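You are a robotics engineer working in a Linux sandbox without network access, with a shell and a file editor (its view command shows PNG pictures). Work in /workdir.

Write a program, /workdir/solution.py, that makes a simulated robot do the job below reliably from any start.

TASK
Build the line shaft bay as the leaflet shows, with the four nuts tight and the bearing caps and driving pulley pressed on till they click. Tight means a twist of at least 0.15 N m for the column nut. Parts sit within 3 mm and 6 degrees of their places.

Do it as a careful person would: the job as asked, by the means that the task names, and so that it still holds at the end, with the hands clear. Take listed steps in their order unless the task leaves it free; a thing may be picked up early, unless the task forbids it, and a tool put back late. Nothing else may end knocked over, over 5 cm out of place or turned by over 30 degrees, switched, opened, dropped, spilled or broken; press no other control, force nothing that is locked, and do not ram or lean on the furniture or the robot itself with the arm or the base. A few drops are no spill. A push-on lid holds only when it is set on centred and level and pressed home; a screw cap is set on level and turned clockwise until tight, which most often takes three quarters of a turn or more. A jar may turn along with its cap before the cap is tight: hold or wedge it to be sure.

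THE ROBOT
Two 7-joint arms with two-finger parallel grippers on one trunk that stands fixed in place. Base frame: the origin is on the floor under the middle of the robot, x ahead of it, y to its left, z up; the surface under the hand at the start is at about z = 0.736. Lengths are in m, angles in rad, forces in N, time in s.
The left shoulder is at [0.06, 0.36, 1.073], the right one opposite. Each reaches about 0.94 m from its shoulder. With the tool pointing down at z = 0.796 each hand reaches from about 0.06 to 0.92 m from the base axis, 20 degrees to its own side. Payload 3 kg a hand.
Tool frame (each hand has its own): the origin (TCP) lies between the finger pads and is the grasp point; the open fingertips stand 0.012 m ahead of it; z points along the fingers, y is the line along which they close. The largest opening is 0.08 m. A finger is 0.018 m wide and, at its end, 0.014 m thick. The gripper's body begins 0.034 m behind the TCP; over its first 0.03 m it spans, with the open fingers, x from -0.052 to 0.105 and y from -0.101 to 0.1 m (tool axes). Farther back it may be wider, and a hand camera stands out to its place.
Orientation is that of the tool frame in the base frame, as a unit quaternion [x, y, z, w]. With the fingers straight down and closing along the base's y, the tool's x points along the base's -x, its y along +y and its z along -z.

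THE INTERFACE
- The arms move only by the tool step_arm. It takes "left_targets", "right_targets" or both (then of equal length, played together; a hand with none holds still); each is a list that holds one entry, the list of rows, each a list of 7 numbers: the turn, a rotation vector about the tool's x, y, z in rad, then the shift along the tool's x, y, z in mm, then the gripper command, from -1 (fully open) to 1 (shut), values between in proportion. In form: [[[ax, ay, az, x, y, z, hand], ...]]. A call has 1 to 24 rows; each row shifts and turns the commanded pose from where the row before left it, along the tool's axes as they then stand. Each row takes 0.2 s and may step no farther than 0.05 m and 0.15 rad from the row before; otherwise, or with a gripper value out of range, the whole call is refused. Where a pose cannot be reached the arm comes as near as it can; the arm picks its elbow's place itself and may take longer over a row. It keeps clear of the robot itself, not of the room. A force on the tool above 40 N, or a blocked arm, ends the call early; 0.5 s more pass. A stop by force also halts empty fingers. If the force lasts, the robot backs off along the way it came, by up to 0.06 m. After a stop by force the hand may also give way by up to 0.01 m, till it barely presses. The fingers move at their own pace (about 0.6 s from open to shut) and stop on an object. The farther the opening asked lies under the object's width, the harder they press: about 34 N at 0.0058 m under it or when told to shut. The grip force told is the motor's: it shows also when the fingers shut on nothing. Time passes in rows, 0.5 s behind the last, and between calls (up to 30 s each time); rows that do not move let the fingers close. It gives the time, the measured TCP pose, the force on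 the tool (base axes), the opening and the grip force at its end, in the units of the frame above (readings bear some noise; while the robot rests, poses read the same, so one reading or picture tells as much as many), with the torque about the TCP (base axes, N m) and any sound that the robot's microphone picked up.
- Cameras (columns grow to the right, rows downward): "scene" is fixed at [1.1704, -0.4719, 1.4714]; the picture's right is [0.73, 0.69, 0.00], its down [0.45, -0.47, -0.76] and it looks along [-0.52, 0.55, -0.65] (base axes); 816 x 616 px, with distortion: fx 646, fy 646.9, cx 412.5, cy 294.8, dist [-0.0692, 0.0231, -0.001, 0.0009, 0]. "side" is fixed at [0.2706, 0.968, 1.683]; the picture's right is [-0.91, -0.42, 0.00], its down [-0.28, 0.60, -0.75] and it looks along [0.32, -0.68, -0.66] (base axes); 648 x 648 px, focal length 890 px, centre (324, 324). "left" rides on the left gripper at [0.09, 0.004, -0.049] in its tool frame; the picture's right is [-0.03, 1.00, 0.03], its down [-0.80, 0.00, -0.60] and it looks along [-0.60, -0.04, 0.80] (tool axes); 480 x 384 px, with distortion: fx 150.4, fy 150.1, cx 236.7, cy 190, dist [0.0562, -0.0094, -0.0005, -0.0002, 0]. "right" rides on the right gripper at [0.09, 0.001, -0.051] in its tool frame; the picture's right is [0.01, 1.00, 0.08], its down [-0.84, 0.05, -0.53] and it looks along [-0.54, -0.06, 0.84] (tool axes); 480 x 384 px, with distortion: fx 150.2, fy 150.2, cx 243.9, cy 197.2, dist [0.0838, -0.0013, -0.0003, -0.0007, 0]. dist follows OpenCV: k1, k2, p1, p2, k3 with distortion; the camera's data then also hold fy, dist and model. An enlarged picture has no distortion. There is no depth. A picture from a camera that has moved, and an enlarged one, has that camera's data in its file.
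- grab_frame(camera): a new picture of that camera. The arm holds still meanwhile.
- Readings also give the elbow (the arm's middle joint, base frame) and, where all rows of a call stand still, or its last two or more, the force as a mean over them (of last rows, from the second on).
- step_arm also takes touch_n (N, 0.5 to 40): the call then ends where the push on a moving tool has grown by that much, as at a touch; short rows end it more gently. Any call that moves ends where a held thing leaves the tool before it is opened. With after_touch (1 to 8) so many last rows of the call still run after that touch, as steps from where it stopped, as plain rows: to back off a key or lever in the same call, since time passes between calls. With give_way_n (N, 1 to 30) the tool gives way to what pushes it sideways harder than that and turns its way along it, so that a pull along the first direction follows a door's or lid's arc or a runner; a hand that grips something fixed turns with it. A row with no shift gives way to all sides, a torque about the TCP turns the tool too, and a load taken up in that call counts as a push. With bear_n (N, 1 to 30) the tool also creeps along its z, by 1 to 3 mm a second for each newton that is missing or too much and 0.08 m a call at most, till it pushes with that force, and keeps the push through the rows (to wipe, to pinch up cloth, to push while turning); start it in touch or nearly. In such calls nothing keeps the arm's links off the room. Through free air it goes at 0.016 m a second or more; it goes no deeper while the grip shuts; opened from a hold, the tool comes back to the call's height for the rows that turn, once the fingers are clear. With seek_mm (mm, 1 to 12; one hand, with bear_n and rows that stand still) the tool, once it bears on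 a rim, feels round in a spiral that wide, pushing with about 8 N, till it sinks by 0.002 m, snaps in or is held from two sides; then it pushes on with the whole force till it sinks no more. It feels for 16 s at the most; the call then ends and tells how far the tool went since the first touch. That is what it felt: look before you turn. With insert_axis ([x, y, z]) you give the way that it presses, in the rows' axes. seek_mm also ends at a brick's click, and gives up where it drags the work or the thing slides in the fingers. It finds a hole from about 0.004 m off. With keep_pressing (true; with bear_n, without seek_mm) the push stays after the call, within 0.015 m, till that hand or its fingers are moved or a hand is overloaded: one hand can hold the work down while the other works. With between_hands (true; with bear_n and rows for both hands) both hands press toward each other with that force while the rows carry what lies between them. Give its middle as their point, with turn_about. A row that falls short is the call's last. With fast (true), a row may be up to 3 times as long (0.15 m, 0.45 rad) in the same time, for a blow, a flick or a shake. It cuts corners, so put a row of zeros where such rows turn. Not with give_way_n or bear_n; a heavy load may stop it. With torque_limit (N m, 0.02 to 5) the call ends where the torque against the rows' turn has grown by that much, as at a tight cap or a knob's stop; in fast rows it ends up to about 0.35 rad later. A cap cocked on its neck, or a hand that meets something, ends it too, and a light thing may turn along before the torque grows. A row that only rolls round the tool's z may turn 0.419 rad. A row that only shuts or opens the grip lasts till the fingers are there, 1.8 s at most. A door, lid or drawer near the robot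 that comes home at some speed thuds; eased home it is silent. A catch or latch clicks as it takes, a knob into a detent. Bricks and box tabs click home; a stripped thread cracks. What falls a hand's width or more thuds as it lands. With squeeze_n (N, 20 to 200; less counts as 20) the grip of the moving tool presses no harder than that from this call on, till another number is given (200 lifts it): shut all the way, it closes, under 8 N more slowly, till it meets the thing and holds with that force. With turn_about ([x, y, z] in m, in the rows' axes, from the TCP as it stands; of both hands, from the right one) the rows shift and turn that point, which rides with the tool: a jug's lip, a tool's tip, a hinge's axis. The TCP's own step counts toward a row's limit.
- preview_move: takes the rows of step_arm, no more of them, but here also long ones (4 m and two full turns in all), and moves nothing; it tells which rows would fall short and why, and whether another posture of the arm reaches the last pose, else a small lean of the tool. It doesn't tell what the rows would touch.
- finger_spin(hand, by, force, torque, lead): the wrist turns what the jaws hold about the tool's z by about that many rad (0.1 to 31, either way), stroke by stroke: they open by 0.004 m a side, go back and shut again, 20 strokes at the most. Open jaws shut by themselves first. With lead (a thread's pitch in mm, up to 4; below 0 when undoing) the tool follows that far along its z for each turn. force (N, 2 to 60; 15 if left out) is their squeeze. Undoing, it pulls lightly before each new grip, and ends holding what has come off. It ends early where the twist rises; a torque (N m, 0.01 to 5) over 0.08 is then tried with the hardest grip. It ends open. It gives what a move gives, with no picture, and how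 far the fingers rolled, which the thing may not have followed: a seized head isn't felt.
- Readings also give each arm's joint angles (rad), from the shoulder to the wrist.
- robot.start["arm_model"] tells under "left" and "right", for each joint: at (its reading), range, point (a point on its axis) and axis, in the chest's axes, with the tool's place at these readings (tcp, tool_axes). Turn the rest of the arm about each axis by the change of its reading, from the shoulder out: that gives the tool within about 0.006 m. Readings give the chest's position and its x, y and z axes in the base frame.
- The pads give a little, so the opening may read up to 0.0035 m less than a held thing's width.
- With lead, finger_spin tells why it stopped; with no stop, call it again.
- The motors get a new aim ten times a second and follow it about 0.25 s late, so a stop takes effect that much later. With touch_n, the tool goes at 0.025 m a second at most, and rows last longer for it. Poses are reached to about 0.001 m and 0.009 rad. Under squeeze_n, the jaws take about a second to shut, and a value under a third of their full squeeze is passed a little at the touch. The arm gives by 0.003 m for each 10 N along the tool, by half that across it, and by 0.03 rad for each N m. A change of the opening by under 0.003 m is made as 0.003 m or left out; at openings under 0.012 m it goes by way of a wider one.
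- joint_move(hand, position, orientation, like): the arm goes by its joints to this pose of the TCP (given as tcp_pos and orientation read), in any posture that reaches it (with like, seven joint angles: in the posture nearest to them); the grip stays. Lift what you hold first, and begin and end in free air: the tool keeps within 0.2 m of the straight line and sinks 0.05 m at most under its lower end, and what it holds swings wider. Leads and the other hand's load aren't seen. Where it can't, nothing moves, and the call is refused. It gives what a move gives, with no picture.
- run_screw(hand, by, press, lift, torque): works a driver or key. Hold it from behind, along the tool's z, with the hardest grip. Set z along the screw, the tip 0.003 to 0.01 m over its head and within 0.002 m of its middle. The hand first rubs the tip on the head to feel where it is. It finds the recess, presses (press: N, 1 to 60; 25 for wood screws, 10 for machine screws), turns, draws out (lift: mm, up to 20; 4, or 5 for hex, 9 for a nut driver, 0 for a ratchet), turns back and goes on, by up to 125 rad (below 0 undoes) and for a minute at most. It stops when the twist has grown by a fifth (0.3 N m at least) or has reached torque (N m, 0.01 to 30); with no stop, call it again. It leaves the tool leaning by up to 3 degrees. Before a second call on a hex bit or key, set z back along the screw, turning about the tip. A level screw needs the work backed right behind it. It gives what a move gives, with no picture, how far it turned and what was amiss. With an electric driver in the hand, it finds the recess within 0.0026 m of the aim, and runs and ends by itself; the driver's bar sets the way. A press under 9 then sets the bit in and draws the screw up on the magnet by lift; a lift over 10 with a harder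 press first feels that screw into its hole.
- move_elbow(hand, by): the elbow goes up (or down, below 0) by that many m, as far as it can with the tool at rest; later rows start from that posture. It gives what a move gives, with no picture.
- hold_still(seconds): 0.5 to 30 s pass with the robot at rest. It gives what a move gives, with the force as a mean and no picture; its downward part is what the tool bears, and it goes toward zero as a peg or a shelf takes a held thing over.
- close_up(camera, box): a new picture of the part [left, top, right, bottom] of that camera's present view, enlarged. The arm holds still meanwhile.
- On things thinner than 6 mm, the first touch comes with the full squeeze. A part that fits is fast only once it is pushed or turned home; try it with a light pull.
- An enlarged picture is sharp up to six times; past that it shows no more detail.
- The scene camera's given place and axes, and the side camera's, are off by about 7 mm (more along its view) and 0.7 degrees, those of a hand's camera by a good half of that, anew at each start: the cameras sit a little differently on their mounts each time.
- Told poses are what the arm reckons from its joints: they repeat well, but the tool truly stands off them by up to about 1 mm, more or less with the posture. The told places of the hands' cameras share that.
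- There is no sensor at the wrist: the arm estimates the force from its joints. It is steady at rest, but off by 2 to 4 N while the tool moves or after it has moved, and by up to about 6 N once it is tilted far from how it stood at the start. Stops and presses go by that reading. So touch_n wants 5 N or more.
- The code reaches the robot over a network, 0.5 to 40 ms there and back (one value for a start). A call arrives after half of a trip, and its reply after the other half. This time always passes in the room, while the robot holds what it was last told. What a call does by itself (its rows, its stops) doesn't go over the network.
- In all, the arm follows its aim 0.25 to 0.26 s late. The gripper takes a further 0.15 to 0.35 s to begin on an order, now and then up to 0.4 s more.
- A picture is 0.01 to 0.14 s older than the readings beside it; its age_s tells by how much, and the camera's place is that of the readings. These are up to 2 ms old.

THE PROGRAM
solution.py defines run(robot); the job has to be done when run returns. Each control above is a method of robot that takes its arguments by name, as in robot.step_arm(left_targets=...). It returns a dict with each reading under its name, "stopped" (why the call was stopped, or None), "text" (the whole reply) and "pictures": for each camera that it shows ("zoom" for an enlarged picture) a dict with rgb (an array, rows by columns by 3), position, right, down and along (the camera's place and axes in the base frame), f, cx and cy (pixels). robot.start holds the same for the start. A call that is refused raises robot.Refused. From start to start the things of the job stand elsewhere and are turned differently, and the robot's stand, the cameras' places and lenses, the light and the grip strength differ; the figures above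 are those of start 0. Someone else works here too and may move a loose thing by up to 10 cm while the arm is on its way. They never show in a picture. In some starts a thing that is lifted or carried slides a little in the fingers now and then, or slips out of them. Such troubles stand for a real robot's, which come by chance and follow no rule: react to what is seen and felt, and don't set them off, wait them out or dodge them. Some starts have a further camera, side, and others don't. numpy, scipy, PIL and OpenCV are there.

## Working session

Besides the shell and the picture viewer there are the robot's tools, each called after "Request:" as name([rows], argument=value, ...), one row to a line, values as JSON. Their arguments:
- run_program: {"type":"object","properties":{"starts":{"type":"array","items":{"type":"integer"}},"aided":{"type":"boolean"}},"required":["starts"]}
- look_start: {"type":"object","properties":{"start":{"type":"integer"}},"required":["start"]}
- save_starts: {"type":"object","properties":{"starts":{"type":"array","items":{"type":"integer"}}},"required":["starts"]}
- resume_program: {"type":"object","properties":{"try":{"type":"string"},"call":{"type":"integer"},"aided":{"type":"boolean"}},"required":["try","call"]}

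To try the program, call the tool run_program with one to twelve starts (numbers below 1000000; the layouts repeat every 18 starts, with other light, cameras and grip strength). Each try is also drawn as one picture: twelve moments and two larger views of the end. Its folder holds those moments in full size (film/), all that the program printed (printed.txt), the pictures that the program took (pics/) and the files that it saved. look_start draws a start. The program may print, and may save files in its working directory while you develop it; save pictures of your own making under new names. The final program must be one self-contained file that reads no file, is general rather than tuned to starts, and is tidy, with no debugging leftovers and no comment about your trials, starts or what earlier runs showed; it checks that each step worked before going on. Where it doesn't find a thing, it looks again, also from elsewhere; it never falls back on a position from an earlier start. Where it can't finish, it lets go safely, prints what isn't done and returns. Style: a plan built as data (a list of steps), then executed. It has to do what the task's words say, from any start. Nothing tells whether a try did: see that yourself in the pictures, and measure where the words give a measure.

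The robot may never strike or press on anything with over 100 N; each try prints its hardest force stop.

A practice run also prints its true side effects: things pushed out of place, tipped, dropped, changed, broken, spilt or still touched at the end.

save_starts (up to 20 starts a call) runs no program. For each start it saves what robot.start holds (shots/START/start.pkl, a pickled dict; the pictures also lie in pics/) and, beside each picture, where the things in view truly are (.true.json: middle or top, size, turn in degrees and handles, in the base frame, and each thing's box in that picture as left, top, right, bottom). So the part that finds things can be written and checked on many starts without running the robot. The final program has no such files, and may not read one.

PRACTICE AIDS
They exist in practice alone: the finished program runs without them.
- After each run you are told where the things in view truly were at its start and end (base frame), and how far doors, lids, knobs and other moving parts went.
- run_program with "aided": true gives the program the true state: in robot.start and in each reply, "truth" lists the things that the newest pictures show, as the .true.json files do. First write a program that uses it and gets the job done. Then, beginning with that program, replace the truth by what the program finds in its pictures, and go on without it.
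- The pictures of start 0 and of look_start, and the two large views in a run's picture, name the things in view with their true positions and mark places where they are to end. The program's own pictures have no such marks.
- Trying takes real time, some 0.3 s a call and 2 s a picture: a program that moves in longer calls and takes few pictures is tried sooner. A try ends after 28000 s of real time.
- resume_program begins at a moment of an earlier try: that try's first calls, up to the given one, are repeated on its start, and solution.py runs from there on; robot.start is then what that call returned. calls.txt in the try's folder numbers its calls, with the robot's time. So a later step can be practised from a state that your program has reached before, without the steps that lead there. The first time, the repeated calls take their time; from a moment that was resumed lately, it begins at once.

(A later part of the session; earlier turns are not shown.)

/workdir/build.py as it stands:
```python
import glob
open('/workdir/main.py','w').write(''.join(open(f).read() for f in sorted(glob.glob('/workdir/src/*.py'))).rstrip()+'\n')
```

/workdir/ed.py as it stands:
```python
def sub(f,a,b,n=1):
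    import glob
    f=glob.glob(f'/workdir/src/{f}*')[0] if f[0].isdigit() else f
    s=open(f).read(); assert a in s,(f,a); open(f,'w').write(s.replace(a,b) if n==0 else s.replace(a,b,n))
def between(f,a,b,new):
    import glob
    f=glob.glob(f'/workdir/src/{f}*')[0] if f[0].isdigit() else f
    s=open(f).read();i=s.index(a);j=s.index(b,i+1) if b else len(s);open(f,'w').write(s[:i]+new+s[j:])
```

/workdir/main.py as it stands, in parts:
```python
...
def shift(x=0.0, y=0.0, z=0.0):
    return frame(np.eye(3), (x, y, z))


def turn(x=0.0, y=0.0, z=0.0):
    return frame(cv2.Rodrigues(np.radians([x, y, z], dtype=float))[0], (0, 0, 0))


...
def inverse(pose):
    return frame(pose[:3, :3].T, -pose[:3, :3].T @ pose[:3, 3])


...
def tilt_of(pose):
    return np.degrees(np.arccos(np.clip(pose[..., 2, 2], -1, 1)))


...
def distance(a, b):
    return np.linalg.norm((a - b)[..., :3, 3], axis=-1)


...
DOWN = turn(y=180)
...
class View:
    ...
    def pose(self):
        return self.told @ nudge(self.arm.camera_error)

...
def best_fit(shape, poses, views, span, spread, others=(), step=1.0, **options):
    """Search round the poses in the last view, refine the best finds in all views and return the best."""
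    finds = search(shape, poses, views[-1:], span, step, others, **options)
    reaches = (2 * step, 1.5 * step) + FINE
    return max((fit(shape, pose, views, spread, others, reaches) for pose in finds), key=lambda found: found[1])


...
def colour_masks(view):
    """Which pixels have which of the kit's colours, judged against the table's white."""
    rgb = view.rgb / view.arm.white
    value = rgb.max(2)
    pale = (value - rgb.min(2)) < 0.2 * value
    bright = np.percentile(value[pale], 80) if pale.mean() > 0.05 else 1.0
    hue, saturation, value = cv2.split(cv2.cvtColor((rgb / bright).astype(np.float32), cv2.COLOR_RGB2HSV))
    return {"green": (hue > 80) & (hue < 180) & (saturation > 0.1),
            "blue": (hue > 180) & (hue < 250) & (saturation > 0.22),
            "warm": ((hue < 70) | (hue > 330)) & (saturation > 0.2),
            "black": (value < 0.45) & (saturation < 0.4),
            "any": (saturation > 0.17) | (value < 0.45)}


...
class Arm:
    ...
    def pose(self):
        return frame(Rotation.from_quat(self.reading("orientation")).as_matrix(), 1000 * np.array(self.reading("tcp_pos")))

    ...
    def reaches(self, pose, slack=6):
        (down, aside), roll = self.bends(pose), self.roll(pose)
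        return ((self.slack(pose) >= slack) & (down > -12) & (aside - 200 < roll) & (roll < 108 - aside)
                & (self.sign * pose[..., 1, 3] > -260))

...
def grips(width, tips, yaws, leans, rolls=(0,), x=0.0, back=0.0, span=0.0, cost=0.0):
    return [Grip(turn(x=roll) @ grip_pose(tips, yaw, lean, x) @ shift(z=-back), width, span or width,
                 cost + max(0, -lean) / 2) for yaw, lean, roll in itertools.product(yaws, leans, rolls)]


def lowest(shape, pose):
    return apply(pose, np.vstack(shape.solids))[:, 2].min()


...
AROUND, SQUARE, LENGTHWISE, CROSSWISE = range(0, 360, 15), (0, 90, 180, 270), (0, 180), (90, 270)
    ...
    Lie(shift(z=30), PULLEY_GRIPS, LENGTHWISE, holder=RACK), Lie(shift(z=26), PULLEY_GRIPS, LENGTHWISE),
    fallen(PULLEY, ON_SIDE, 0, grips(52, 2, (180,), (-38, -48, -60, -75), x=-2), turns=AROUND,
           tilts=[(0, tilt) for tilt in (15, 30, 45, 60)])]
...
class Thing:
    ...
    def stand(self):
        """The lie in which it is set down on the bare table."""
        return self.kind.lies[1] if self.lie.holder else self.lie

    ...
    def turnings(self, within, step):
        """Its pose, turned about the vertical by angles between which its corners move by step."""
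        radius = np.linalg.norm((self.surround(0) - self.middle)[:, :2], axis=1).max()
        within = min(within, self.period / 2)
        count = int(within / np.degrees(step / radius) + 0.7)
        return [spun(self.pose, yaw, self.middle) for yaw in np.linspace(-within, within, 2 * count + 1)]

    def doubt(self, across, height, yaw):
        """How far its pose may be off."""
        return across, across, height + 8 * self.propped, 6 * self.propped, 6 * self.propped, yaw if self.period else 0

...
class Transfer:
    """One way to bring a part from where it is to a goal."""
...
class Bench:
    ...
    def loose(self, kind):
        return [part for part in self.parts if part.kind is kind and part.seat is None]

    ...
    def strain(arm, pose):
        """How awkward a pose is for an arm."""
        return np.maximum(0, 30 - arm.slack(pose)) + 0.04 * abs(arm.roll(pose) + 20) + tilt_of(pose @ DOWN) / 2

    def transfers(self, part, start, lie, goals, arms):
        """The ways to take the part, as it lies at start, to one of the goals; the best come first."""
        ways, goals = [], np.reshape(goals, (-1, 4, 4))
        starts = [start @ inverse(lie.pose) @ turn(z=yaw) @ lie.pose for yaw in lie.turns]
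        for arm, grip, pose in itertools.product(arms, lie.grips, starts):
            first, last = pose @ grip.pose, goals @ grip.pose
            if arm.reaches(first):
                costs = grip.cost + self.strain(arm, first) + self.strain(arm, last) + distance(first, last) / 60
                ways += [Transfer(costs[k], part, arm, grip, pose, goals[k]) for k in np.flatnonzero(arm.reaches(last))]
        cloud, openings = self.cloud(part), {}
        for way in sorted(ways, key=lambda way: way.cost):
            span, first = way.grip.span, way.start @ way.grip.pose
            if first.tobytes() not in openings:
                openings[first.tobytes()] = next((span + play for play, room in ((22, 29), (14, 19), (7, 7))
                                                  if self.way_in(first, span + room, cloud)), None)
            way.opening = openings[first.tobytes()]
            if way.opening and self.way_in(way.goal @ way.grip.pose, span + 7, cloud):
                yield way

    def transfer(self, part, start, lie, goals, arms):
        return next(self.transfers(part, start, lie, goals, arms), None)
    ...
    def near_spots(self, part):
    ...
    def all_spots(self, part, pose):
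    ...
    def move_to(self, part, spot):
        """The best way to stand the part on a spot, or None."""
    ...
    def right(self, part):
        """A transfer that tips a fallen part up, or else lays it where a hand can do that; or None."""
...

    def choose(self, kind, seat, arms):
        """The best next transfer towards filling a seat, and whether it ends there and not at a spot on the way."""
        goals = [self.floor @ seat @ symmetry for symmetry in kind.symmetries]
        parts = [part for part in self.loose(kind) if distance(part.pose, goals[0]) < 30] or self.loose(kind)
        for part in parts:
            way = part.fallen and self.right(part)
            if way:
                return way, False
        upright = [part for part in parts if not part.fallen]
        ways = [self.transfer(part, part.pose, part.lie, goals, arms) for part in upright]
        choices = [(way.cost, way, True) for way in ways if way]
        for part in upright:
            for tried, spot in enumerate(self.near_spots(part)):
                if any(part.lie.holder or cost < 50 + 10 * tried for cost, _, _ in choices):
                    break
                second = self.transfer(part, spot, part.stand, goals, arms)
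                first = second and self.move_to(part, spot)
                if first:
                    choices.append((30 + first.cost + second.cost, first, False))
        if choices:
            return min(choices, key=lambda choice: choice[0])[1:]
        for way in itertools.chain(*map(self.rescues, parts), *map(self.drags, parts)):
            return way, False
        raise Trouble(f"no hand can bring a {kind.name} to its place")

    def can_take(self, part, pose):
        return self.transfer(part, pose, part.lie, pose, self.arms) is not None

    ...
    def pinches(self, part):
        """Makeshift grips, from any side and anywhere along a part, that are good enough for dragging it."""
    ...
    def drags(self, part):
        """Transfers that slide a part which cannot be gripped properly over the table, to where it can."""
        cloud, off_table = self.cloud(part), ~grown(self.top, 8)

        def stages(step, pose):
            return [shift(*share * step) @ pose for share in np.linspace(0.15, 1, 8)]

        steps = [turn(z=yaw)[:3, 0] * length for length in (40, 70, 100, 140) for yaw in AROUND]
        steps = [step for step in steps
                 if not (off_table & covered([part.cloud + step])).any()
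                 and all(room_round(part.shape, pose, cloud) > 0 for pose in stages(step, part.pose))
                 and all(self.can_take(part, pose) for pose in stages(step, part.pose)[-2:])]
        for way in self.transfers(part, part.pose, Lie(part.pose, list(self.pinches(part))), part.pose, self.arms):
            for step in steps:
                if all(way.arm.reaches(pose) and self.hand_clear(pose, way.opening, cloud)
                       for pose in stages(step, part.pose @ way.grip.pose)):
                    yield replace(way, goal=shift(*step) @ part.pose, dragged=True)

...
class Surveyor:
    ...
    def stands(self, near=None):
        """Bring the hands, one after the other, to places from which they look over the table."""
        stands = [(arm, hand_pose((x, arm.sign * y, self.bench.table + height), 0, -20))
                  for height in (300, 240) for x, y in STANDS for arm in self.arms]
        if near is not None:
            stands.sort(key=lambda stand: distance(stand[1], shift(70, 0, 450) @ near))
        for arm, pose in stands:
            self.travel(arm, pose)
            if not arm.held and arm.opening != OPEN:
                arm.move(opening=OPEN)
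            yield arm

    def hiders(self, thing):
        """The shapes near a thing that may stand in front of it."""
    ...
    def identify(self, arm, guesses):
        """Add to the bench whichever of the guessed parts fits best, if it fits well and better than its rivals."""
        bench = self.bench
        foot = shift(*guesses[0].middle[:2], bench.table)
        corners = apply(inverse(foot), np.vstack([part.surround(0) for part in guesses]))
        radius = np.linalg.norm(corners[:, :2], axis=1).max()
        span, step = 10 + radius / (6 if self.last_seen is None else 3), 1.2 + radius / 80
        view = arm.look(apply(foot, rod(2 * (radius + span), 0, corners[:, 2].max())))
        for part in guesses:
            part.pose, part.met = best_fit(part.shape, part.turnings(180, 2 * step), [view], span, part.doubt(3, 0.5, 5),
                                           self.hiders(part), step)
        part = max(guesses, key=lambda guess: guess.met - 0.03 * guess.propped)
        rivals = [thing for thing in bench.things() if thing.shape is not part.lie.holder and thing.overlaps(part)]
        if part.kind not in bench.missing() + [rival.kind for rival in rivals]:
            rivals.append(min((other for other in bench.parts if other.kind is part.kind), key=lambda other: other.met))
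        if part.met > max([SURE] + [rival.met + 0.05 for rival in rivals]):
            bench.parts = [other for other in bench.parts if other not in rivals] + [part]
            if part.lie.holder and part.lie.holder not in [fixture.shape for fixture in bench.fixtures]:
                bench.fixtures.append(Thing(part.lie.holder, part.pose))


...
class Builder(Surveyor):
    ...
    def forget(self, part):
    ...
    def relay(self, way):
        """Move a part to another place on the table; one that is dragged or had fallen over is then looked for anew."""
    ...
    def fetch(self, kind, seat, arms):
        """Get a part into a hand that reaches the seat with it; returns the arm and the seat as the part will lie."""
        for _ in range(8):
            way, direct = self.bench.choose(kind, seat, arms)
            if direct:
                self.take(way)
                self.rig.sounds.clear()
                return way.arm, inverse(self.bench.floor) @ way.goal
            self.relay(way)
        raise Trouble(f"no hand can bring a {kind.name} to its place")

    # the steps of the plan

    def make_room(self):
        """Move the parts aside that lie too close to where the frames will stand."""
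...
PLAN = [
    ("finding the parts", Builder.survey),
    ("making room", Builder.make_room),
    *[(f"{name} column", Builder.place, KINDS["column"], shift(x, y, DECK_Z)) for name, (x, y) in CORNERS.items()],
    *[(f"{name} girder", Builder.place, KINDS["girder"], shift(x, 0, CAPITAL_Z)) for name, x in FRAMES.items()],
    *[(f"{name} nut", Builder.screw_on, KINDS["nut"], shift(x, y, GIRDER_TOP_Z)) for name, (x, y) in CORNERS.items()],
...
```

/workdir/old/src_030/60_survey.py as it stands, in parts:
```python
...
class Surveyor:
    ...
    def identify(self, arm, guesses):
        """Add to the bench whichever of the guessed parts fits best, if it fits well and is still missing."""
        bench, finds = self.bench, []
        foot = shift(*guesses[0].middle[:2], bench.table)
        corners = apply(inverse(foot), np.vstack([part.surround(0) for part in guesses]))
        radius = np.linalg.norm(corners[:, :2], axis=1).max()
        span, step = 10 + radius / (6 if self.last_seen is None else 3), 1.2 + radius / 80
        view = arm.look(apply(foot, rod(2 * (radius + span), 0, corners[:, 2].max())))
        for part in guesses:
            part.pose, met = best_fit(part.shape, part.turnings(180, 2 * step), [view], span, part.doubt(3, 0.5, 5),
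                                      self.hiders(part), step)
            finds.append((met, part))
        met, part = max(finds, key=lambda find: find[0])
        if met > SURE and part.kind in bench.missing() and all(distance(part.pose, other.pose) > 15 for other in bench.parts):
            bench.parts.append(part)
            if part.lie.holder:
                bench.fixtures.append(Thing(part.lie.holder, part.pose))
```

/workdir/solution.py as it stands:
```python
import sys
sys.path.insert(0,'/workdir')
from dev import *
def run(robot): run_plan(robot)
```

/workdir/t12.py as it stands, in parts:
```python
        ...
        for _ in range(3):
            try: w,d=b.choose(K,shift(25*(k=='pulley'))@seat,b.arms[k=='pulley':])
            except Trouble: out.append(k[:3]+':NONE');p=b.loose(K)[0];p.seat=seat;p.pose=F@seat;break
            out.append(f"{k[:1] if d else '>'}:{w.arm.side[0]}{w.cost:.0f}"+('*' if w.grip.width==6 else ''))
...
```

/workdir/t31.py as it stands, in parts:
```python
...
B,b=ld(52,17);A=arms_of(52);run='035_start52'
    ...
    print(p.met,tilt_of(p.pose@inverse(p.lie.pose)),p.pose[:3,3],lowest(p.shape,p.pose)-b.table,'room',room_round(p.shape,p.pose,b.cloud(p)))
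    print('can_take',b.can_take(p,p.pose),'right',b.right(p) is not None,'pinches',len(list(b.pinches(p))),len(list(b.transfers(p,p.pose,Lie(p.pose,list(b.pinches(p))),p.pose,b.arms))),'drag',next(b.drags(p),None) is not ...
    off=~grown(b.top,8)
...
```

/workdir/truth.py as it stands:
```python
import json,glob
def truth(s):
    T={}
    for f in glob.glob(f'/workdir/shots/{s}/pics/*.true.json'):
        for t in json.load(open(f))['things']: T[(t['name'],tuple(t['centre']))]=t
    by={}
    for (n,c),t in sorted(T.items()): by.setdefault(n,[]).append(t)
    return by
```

```bash
cd /workdir && sed -i "s/'right',b.right(p) is not None,//" t31.py && python3 t31.py; cat t22.py
```

```text
0.7269819872884181 0.0 [ 667.3 -253.7  757.1] -0.2276566140274099 room 8.980820824874872
can_take False pinches 648 8 drag True 4.638833522796631
40 .xxxxxxxxxx.............
70 .xxxxxxxxxxxY...........
100 .xxxxxxxxxxxY.xxx...xx..
140 .xxxxxxxxxxoooxxx.xxxx..
0.6753845238874883 15.61357002228476 [ 668.  -255.7  762. ] -1.9893794066317696 room 9.53374691548497
can_take False pinches 648 20 drag False 9.288007736206055
40 .xxxxxxxxxx.............
70 .xxxxxxxxxxx............
100 .xxxxxxxxxxx..xxx...x...
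140 .xxxxxxxxxxoooxxx..xxx..
"""Monte Carlo: the next part is shifted / dropped near its path; can the planner finish that step?"""
from st import *
import os,collections
seed=int(sys.argv[1]);rng=np.random.default_rng(seed);T=time.time();stat=collections.Counter()
POW,SIG=(1,20) if "t23" in sys.argv[0] else (2,35)
STARTS=[18,39,23,10,11,30,32,34,17,1,4,6,7,8,9,15]
def case(s,k,mode,sd):
    rng=np.random.default_rng(sd)
    B,b=ld(s,k);name,_,K,seat=PLAN[k];arms=b.arms[K.name=='pulley':]
    seat=shift(25*(K.name=='pulley'),0,6*(K.name=='nut'))@seat
    p=b.choose(K,seat,arms)[0].part;cloud=b.cloud(p)
    if mode=='move' and p.lie.holder: return None
    for _ in range(200):
        if mode=='move':
            a=rng.uniform(0,6.3);r=rng.uniform(30,100);lie=p.lie;pose=shift(r*np.cos(a),r*np.sin(a))@p.pose
        else:
            lies=[l for l in K.lies if not l.holder];lie=lies[rng.integers(len(lies))]
            q=p.pose[:2,3]+(apply(b.floor,seat[:3,3])[:2]-p.pose[:2,3])*rng.uniform(0,.7)**POW+rng.normal(0,SIG,2)
            pose=level(*q,b.table,rng.uniform(0,360))@lie.pose
        if room_round(K.shape,pose,cloud)>1 and room_round(FLOOR,b.floor,[np.r_[apply(pose,K.shape.middle)[:2],b.table+5]])>0 and (grown(b.top,8)|~covered([apply(pose,K.shape.corners)])).all(): break
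    else: return None
    p.pose,p.lie=pose,lie
    return b,p,K,seat,arms
def solve(b,p,K,seat,arms):
    b.parts=[q for q in b.parts];out=''
    others=[q for q in b.loose(K) if q is not p]
    for q in others: b.parts.remove(q)
    for _ in range(8):
        try: w,d=b.choose(K,seat,arms)
        except Trouble: return out+'X'
        if d: return out+'.'
        q=w.part;q.pose=w.goal;out+='d' if w.dragged else 'm' if q is p else 'o'
        if q.fallen and abs(w.goal[2,2]-q.lie.pose[2,2])>.2:
            i=q.kind.lies.index(q.lie);n=1 if (K.name=='nut' and i==2) else 0
            yaw=bearing_of(w.goal[:3,1])-90
            q.lie=q.kind.lies[n];q.pose=level(*w.goal[:2,3],b.table,yaw)@q.lie.pose;out=out[:-1]+'t'
    return out+'X'
if __name__=='__main__':
  while time.time()-T<float(sys.argv[2]):
    s=rng.choice(STARTS);k=rng.integers(2,18);mode=rng.choice(['move','drop']);sd=rng.integers(1000)
    if not os.path.exists(f'states/{s}_{k}.pkl'): continue
    c=case(s,k,mode,sd)
    if not c: continue
    b,p,K=c[:3];li=K.lies.index(p.lie);loc=apply(inverse(b.floor),p.middle)[:2].round();t=time.time();yaw=bearing_of((inverse(b.floor)@p.pose@inverse(p.lie.pose))[:3,0])
    r=solve(*c);stat[str(mode),'d'*('d' in r)+r[-1]]+=1
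    if r[-1]=='X' or len(r)>4 or time.time()-t>40: print(s,k,mode,sd,K.name,li,loc,round(yaw),r,round(time.time()-t),flush=True)
  print(stat)
```

```bash
cd /workdir && cat > e_.py <<'E'
from ed import *
sub('35','(hue < 250) & (saturation > 0.22),','(hue < 260) & (saturation > 0.16),')
sub('40','''                & (self.sign * pose[..., 1, 3] > -260))''','''                & (self.sign * pose[..., 1, 3] > -260) & (pose[..., 2, 2] < -0.24))''')
sub('50','grips(52, 2, (180,), (-38, -48, -60, -75), x=-2), turns=AROUND,','grips(52, 2, (180,), (0, -10, -38, -48, -60, -75), x=-2), turns=AROUND,')
between('50','    def choose(self','    def can_take','''    def stages(self, part):
        """The spots on which a part may be set down on its way, the best first."""
        if self.can_take(part, part.pose):
            yield from self.near_spots(part)
            yield from self.all_spots(part, part.stand.pose)

    def choose(self, kind, seat, arms):
        """The best next transfer towards filling a seat, or None, and whether it ends there and not on the way."""
        goals = [self.floor @ seat @ symmetry for symmetry in kind.symmetries]
        parts = [part for part in self.loose(kind) if distance(part.pose, goals[0]) < 30] or self.loose(kind)
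        for part in parts:
            way = part.fallen and self.right(part)
            if way:
                return way, False
        upright = [part for part in parts if not part.fallen]
        ways = [self.transfer(part, part.pose, part.lie, goals, arms) for part in upright]
        choices = [(way.cost, way, True) for way in ways if way]
        for part in upright:
            for tried, spot in enumerate(self.stages(part)):
                if any(part.lie.holder or cost < 50 + 10 * tried for cost, _, _ in choices):
                    break
                second = self.transfer(part, spot, part.stand, goals, arms)
                first = second and self.move_to(part, spot)
                if first:
                    choices.append((30 + first.cost + second.cost, first, False))
        if choices:
            return min(choices, key=lambda choice: choice[0])[1:]
        return next(itertools.chain(*map(self.rescues, parts), *map(self.drags, parts)), None), False

''')
sub('50','def stages(step, pose):','def along(step, pose):')
sub('50','in stages(step,','in along(step,',0)
sub('70','''                return way.arm, inverse(self.bench.floor) @ way.goal
            self.relay(way)
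''','''                return way.arm, inverse(self.bench.floor) @ way.goal
            if not way:
                break
            self.relay(way)
        for part in self.bench.loose(kind):
            self.forget(part)
''')
sub('60','''            stands.sort(key=lambda stand: distance(stand[1], shift(70, 0, 450) @ near))''','''            stands.sort(key=lambda stand: (distance(stand[0].pose, stand[1]) < 15, distance(stand[1], shift(70, 0, 450) @ near)))''')
sub('t22.py','''        try: w,d=b.choose(K,seat,arms)
        except Trouble: return out+'X\'''','''        w,d=b.choose(K,seat,arms)
        if not w: return out+'X\'''')
sub('t12.py','''            try: w,d=b.choose(K,shift(25*(k=='pulley'))@seat,b.arms[k=='pulley':])
            except Trouble: out''','''            w,d=b.choose(K,shift(25*(k=='pulley'))@seat,b.arms[k=='pulley':])
            if not w: out''')
E
python3 e_.py && python3 build.py && cat >> t31.py <<'E'
    for _ in range(4):
        t0=time.time();w,d=b.choose(K,shift(25)@PLAN[17][3],b.arms[1:])
        if not w: print('none');break
        print(w.arm.side,round(w.cost),d,w.dragged,w.goal[:3,3],round(tilt_of(w.start@w.grip.pose@DOWN)),round(tilt_of(w.goal@w.grip.pose@DOWN)),round(time.time()-t0));p.pose=w.goal
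        if d: break
E
python3 t31.py
```

```text
0.7269819872884181 0.0 [ 667.3 -253.7  757.1] -0.2276566140274099 room 8.980820824874872
can_take False pinches 648 8 drag True 16.38742756843567
40 .xxxxxxxxxx.....YYY.....
70 .xxxxxxxxxxxYYY.YYYY....
100 .xxxxxxxxxxxYYxxxYYYxx..
140 .xxxxxxxxxxoooxxxYxxxxY.
right 72 True False [ 712.6 -228.6  906.3] 38 52 1
0.6753845238874883 15.61357002228476 [ 668.  -255.7  762. ] -1.9893794066317696 room 9.53374691548497
can_take False pinches 648 20 drag True 7.205909967422485
40 .xxxxxxxxxx.............
70 .xxxxxxxxxxx.....YY.....
100 .xxxxxxxxxxxY.xxx.Y.xY..
140 .xxxxxxxxxxoooxxx.YxxxY.
right 76 True False [ 712.6 -228.6  906.3] 46 30 0
```

```bash
cd /workdir && cat > e_.py <<'E'
from ed import *
between('50','    def transfers(self','        cloud, openings =','''    def transfers(self, part, start, lie, goals, arms):
        """The ways to take the part, as it lies at start, to one of the goals, if there are any; the best come first."""
        ways, starts = [], [start @ inverse(lie.pose) @ turn(z=yaw) @ lie.pose for yaw in lie.turns]
        for arm, grip, pose in itertools.product(arms, lie.grips, starts):
            first = pose @ grip.pose
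            if arm.reaches(first):
                ends = np.reshape(pose if goals is None else goals, (-1, 4, 4))
                last = ends @ grip.pose
                costs = grip.cost + self.strain(arm, first) + self.strain(arm, last) + distance(first, last) / 60
                ways += [Transfer(costs[k], part, arm, grip, pose, ends[k]) for k in np.flatnonzero(arm.reaches(last))]
''')
sub('50','self.transfer(part, pose, part.lie, pose, self.arms) is not None','self.transfer(part, pose, part.lie, None, self.arms) is not None')
sub('50','list(self.pinches(part))), part.pose, self.arms)','list(self.pinches(part))), None, self.arms)')
sub('60','''            part.pose, part.met = best_fit(part.shape, part.turnings(180, 2 * step), [view], span, part.doubt(3, 0.5, 5),
                                           self.hiders(part), step)
''','''            pose, met = best_fit(part.shape, part.turnings(180, 2 * step), [view], span, part.doubt(3, 0.5, 5),
                                 self.hiders(part), step)
            sunk = max(0, bench.table - lowest(part.shape, pose))
            part.pose, part.met = shift(z=sunk) @ pose, met - 0.015 * sunk
''')
E
python3 e_.py && python3 build.py && python3 t31.py && (python3 t12.py 0 1 2 3 4 5 6 7 8 > v/t12a.txt & python3 t12.py 9 10 11 12 13 14 15 16 17 > v/t12b.txt; wait; cat v/t12a.txt v/t12b.txt | grep -c -E "NONE|!!"; cat v/t12a.txt v/t12b.txt | awk '{printf "%s:%s:%s ",$1,gsub(/>:/,""),$NF}'; grep -h -o -E "^[0-9]+ RESCUE.{40}" v/t12?.txt)
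```

```text
0.7269819872884181 0.0 [ 667.3 -253.7  757.1] -0.2276566140274099 room 8.980820824874872
can_take True pinches 648 8 drag True 14.929452657699585
40 .xxxxxxxxxx.YYYYYYYYYYYY
70 .xxxxxxxxxxxYYYYYYYYYYY.
100 .xxxxxxxxxxxYYxxxYYYxxYY
140 YxxxxxxxxxxoooxxxYxxxxYY
right 72 True False [ 712.6 -228.6  906.3] 38 52 3
0.6753845238874883 15.61357002228476 [ 668.  -255.7  762. ] -1.9893794066317696 room 9.53374691548497
can_take True pinches 648 20 drag True 12.980748176574707
40 .xxxxxxxxxx..YYYYYYYY...
70 .xxxxxxxxxxxYYYYYYYYY...
100 YxxxxxxxxxxxYYxxxYYYxY.Y
140 .xxxxxxxxxxoooxxxYYxxxYY
right 76 True False [ 712.6 -228.6  906.3] 46 30 1
0
0:0:12 1:3:10 2:0:10 3:3:8 4:2:10 5:3:10 6:1:8 7:3:10 8:0:10 9:2:10 10:4:10 11:3:8 12:1:11 13:2:8 14:2:10 15:1:12 16:2:8 17:1:11 0 RESCUE nut[692. -99.]->[484.   0.] c:l15 c:l27
12 RESCUE nut[754. -31.]->[540.   4.] c:l19 c:l36
15 RESCUE column[812.  88.]->[528.   0.] RESCUE b
```

```bash
cd /workdir && grep -n -B6 -A4 "above 40\|force limit\|over 40\|40 N" runs/035_start47/log.txt | cut -c1-250 | sed 's/  */ /g' | head -30
```

```text
882- fit232 @776 sight_held<line_up<place BEARING met 0.82 len 269 x [ 0.15 -0.16 -0.11 -0.06 0.36 0.01]
883- fit233 @777 sight_seat<line_up<place GIRDER met 0.76 len 485 x [0.86 0.79 0.37 0. 0. 0.27 0. 0. 0. 0. 0. 0. ]
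884- fit234 @777 sight_seat<line_up<place GIRDER met 0.76 len 485 x [0.86 0.79 0.37 0. 0. 0.27 0. 0. 0. 0. 0. 0. ]
885- fit235 @777 sight_seat<line_up<place GIRDER met 0.76 len 485 x [0.86 0.79 0.37 0. 0. 0.27 0. 0. 0. 0. 0. 0. ]
886-#778 t1202 step r arrive<line_up<place p[ 767.9 -164.6 916.4] F[-0.1 0.6 0.2] M-0.04 g31.7/28 
887-#779 t1204 step r place<_run_module_as_main {'touch_n': 7} p[ 768.4 -163.9 910.9] F[ 0.3 -0.5 0.7] M0.04 g31.7/28 stopped in row 4 (right hand): the force on the tool changed by as much as was asked; the commanded pose now lies on the row's lin
888:#780 t1205 step r place<_run_module_as_main {'bear_n': 20} p[ 768.3 -164.1 906.5] F[-0.5 0.2 1.8] M0.00 g31.7/28 stopped in row 3 (right hand): the force on the tool passed its limit at 40 N (the readings are from after the stop); the commande
889-#781 t1206 step r release<place<_run_module_as_main p[ 768.2 -164.1 906.4] F[-0.3 0.6 0.2] M-0.03 g38.7/0 
890-#782 t1208 step r release<place<_run_module_as_main p[ 768.6 -163.2 951.8] F[-1.6 0.7 -0.8] M-0.06 g38.7/0 
891-#783 t1209 hold r look<inspect<place p[ 768.5 -164.1 952.1] F[-1.1 0.4 -0.7] M-0.08 g38.7/0 
892- fit236 @784 inspect<place<_run_module_as_main BEARING met 0.78 len 291 x [ 0.29 0.2 -0.16 0.1 0.4 0.2 ]
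```

```bash
cd /workdir && cp -r src old/src_036 && cp main.py solution.py
```

```text
(no output)
```

Request:
run_program(starts=[42,60])

```text
start 42: the program ran to its end; ended at 1472 s after 1036 calls; force stops 0; side effects: none; picture: runs/040_start42/film.png
truly, at the start (base frame, m): bay floor middle [0.751, -0.051, 0.759], turned -85.0 degrees; bay column middle [0.83, 0.154, 0.811], turned -123.0 degrees; bay column middle [0.881, 0.275, 0.811], turned -138.0 degrees; bay column middle [0.913, -0.196, 0.811], turned -66.0 degrees; bay column middle [0.831, -0.218, 0.811], turned -70.0 degrees; bay girder middle [0.703, 0.312, 0.756], turned -85.0 degrees; shaft bearing middle [0.69, 0.176, 0.759], turned -89.0 degrees; bay girder middle [0.735, 0.447, 0.756], turned -69.0 degrees; shaft bearing middle [0.825, 0.197, 0.759], turned -94.0 degrees; line shaft middle [0.746, -0.325, 0.777], turned 165.0 degrees; column nut middle [0.558, 0.013, 0.752], turned -113.0 degrees; column nut middle [0.567, 0.086, 0.752], turned -84.0 degrees; column nut middle [0.566, -0.05, 0.752], turned -54.0 degrees; column nut middle [0.584, -0.159, 0.752], turned -92.0 degrees; bearing cap middle [0.725, 0.251, 0.756], turned -88.0 degrees; bearing cap middle [0.565, 0.227, 0.756], turned -99.0 degrees
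truly, at the end (base frame, m): bay floor middle [0.751, -0.051, 0.759], turned -85.0 degrees; bay column middle [0.799, 0.029, 0.831], turned -86.0 degrees; bay column middle [0.689, 0.019, 0.831], turned -176.0 degrees; bay column middle [0.703, -0.13, 0.831], turned 4.0 degrees; bay column middle [0.812, -0.12, 0.831], turned -86.0 degrees; bay girder middle [0.745, 0.023, 0.881], turned -85.0 degrees; shaft bearing middle [0.745, 0.023, 0.9], turned -85.0 degrees; bay girder middle [0.759, -0.126, 0.881], turned 96.0 degrees; shaft bearing middle [0.758, -0.126, 0.9], turned 96.0 degrees; line shaft middle [0.753, -0.065, 0.902], turned -175.0 degrees; column nut middle [0.689, 0.019, 0.893], turned -140.0 degrees; column nut middle [0.799, 0.029, 0.893], turned -95.0 degrees; column nut middle [0.812, -0.12, 0.893], turned -80.0 degrees; column nut middle [0.703, -0.131, 0.893], turned -134.0 degrees; bearing cap middle [0.745, 0.023, 0.92], turned -84.0 degrees; bearing cap middle [0.758, -0.126, 0.92], turned -85.0 degrees
The line shaft bay is built.

start 60: the program ran to its end; ended at 1449 s after 1018 calls; force stops 0; side effects: none; picture: runs/040_start60/film.png
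truly, at the start (base frame, m): bay floor middle [0.751, -0.05, 0.759], turned -85.0 degrees; bay column middle [0.83, 0.154, 0.811], turned -123.0 degrees; bay column middle [0.881, 0.275, 0.811], turned -138.0 degrees; bay column middle [0.913, -0.196, 0.811], turned -66.0 degrees; bay column middle [0.831, -0.217, 0.811], turned -70.0 degrees; bay girder middle [0.703, 0.312, 0.756], turned -85.0 degrees; shaft bearing middle [0.69, 0.176, 0.759], turned -89.0 degrees; bay girder middle [0.735, 0.447, 0.756], turned -69.0 degrees; shaft bearing middle [0.825, 0.197, 0.759], turned -94.0 degrees; line shaft middle [0.746, -0.325, 0.777], turned 165.0 degrees; column nut middle [0.558, 0.013, 0.752], turned -113.0 degrees; column nut middle [0.567, 0.086, 0.752], turned -84.0 degrees; column nut middle [0.566, -0.05, 0.752], turned -54.0 degrees; column nut middle [0.584, -0.159, 0.752], turned -92.0 degrees; bearing cap middle [0.725, 0.251, 0.756], turned -88.0 degrees; bearing cap middle [0.564, 0.227, 0.756], turned -99.0 degrees
truly, at the end (base frame, m): bay floor middle [0.751, -0.05, 0.759], turned -85.0 degrees; bay column middle [0.799, 0.03, 0.831], turned -85.0 degrees; bay column middle [0.689, 0.019, 0.831], turned -176.0 degrees; bay column middle [0.703, -0.13, 0.831], turned -86.0 degrees; bay column middle [0.812, -0.12, 0.831], turned -85.0 degrees; bay girder middle [0.745, 0.024, 0.881], turned -84.0 degrees; shaft bearing middle [0.744, 0.024, 0.9], turned -85.0 degrees; bay girder middle [0.758, -0.125, 0.881], turned 96.0 degrees; shaft bearing middle [0.758, -0.125, 0.9], turned 96.0 degrees; line shaft middle [0.752, -0.062, 0.902], turned -175.0 degrees; column nut middle [0.689, 0.019, 0.893], turned -139.0 degrees; column nut middle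 [0.799, 0.03, 0.893], turned -97.0 degrees; column nut middle [0.812, -0.12, 0.893], turned -82.0 degrees; column nut middle [0.703, -0.13, 0.893], turned -135.0 degrees; bearing cap middle [0.744, 0.024, 0.92], turned -84.0 degrees; bearing cap middle [0.758, -0.125, 0.92], turned -85.0 degrees
The line shaft bay is built.
```

View /workdir/runs/040_start42/film.png

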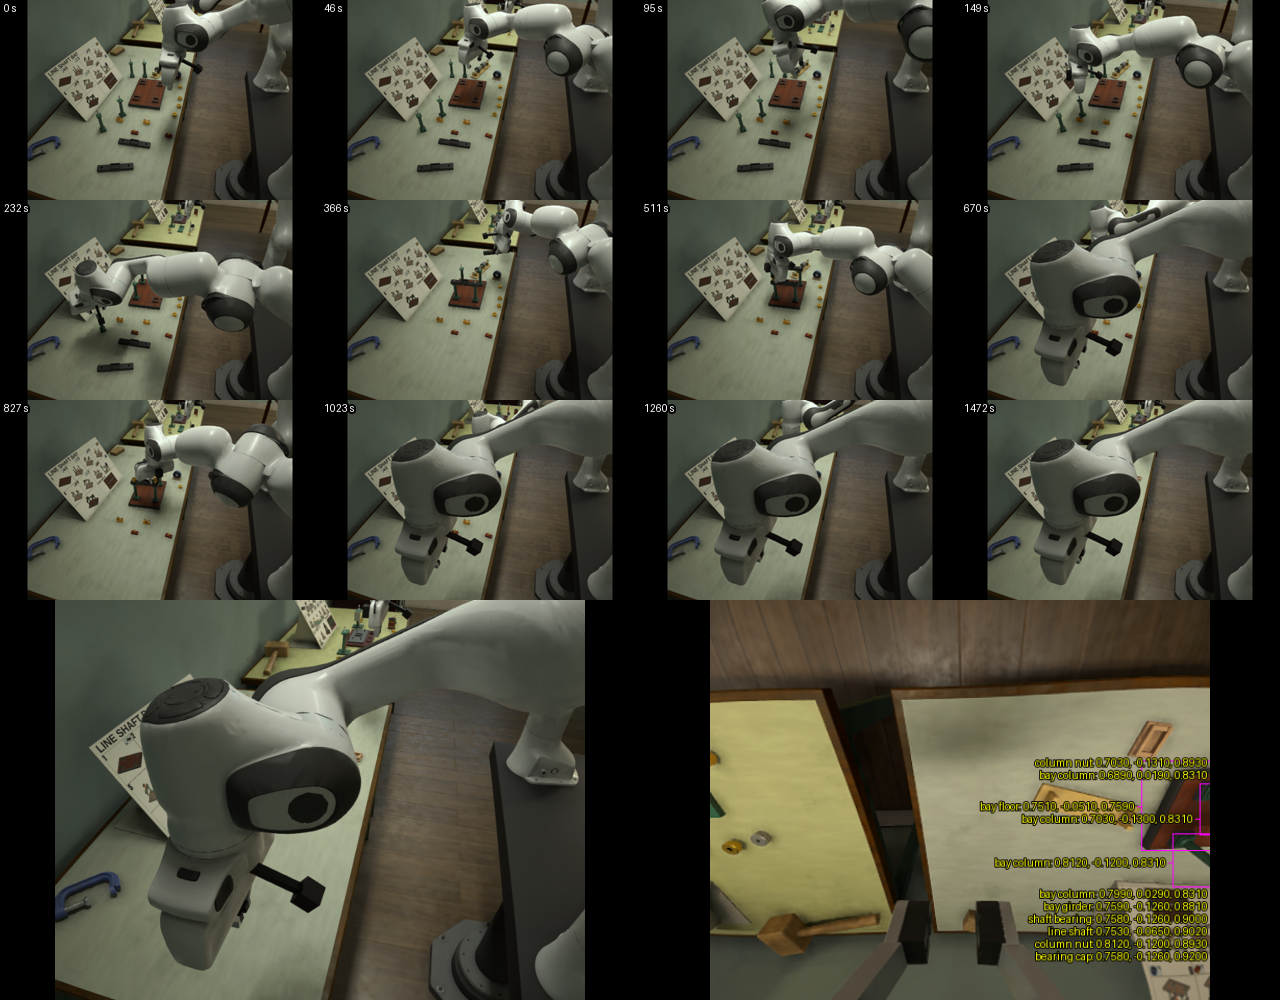

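```bash
cd /workdir && cp sol_dev.py solution.py && cat solution.py ok.sh
```

```text
import sys
sys.path.insert(0,'/workdir')
from dev import *
def run(robot): run_plan(robot)
for d in runs/$1_*; do echo -n "${d##*start}:$(grep -c 'heard: snap' $d/log.txt)/$(grep -c thud $d/log.txt)/$(grep -c FAILED $d/log.txt) "; done; echo
```

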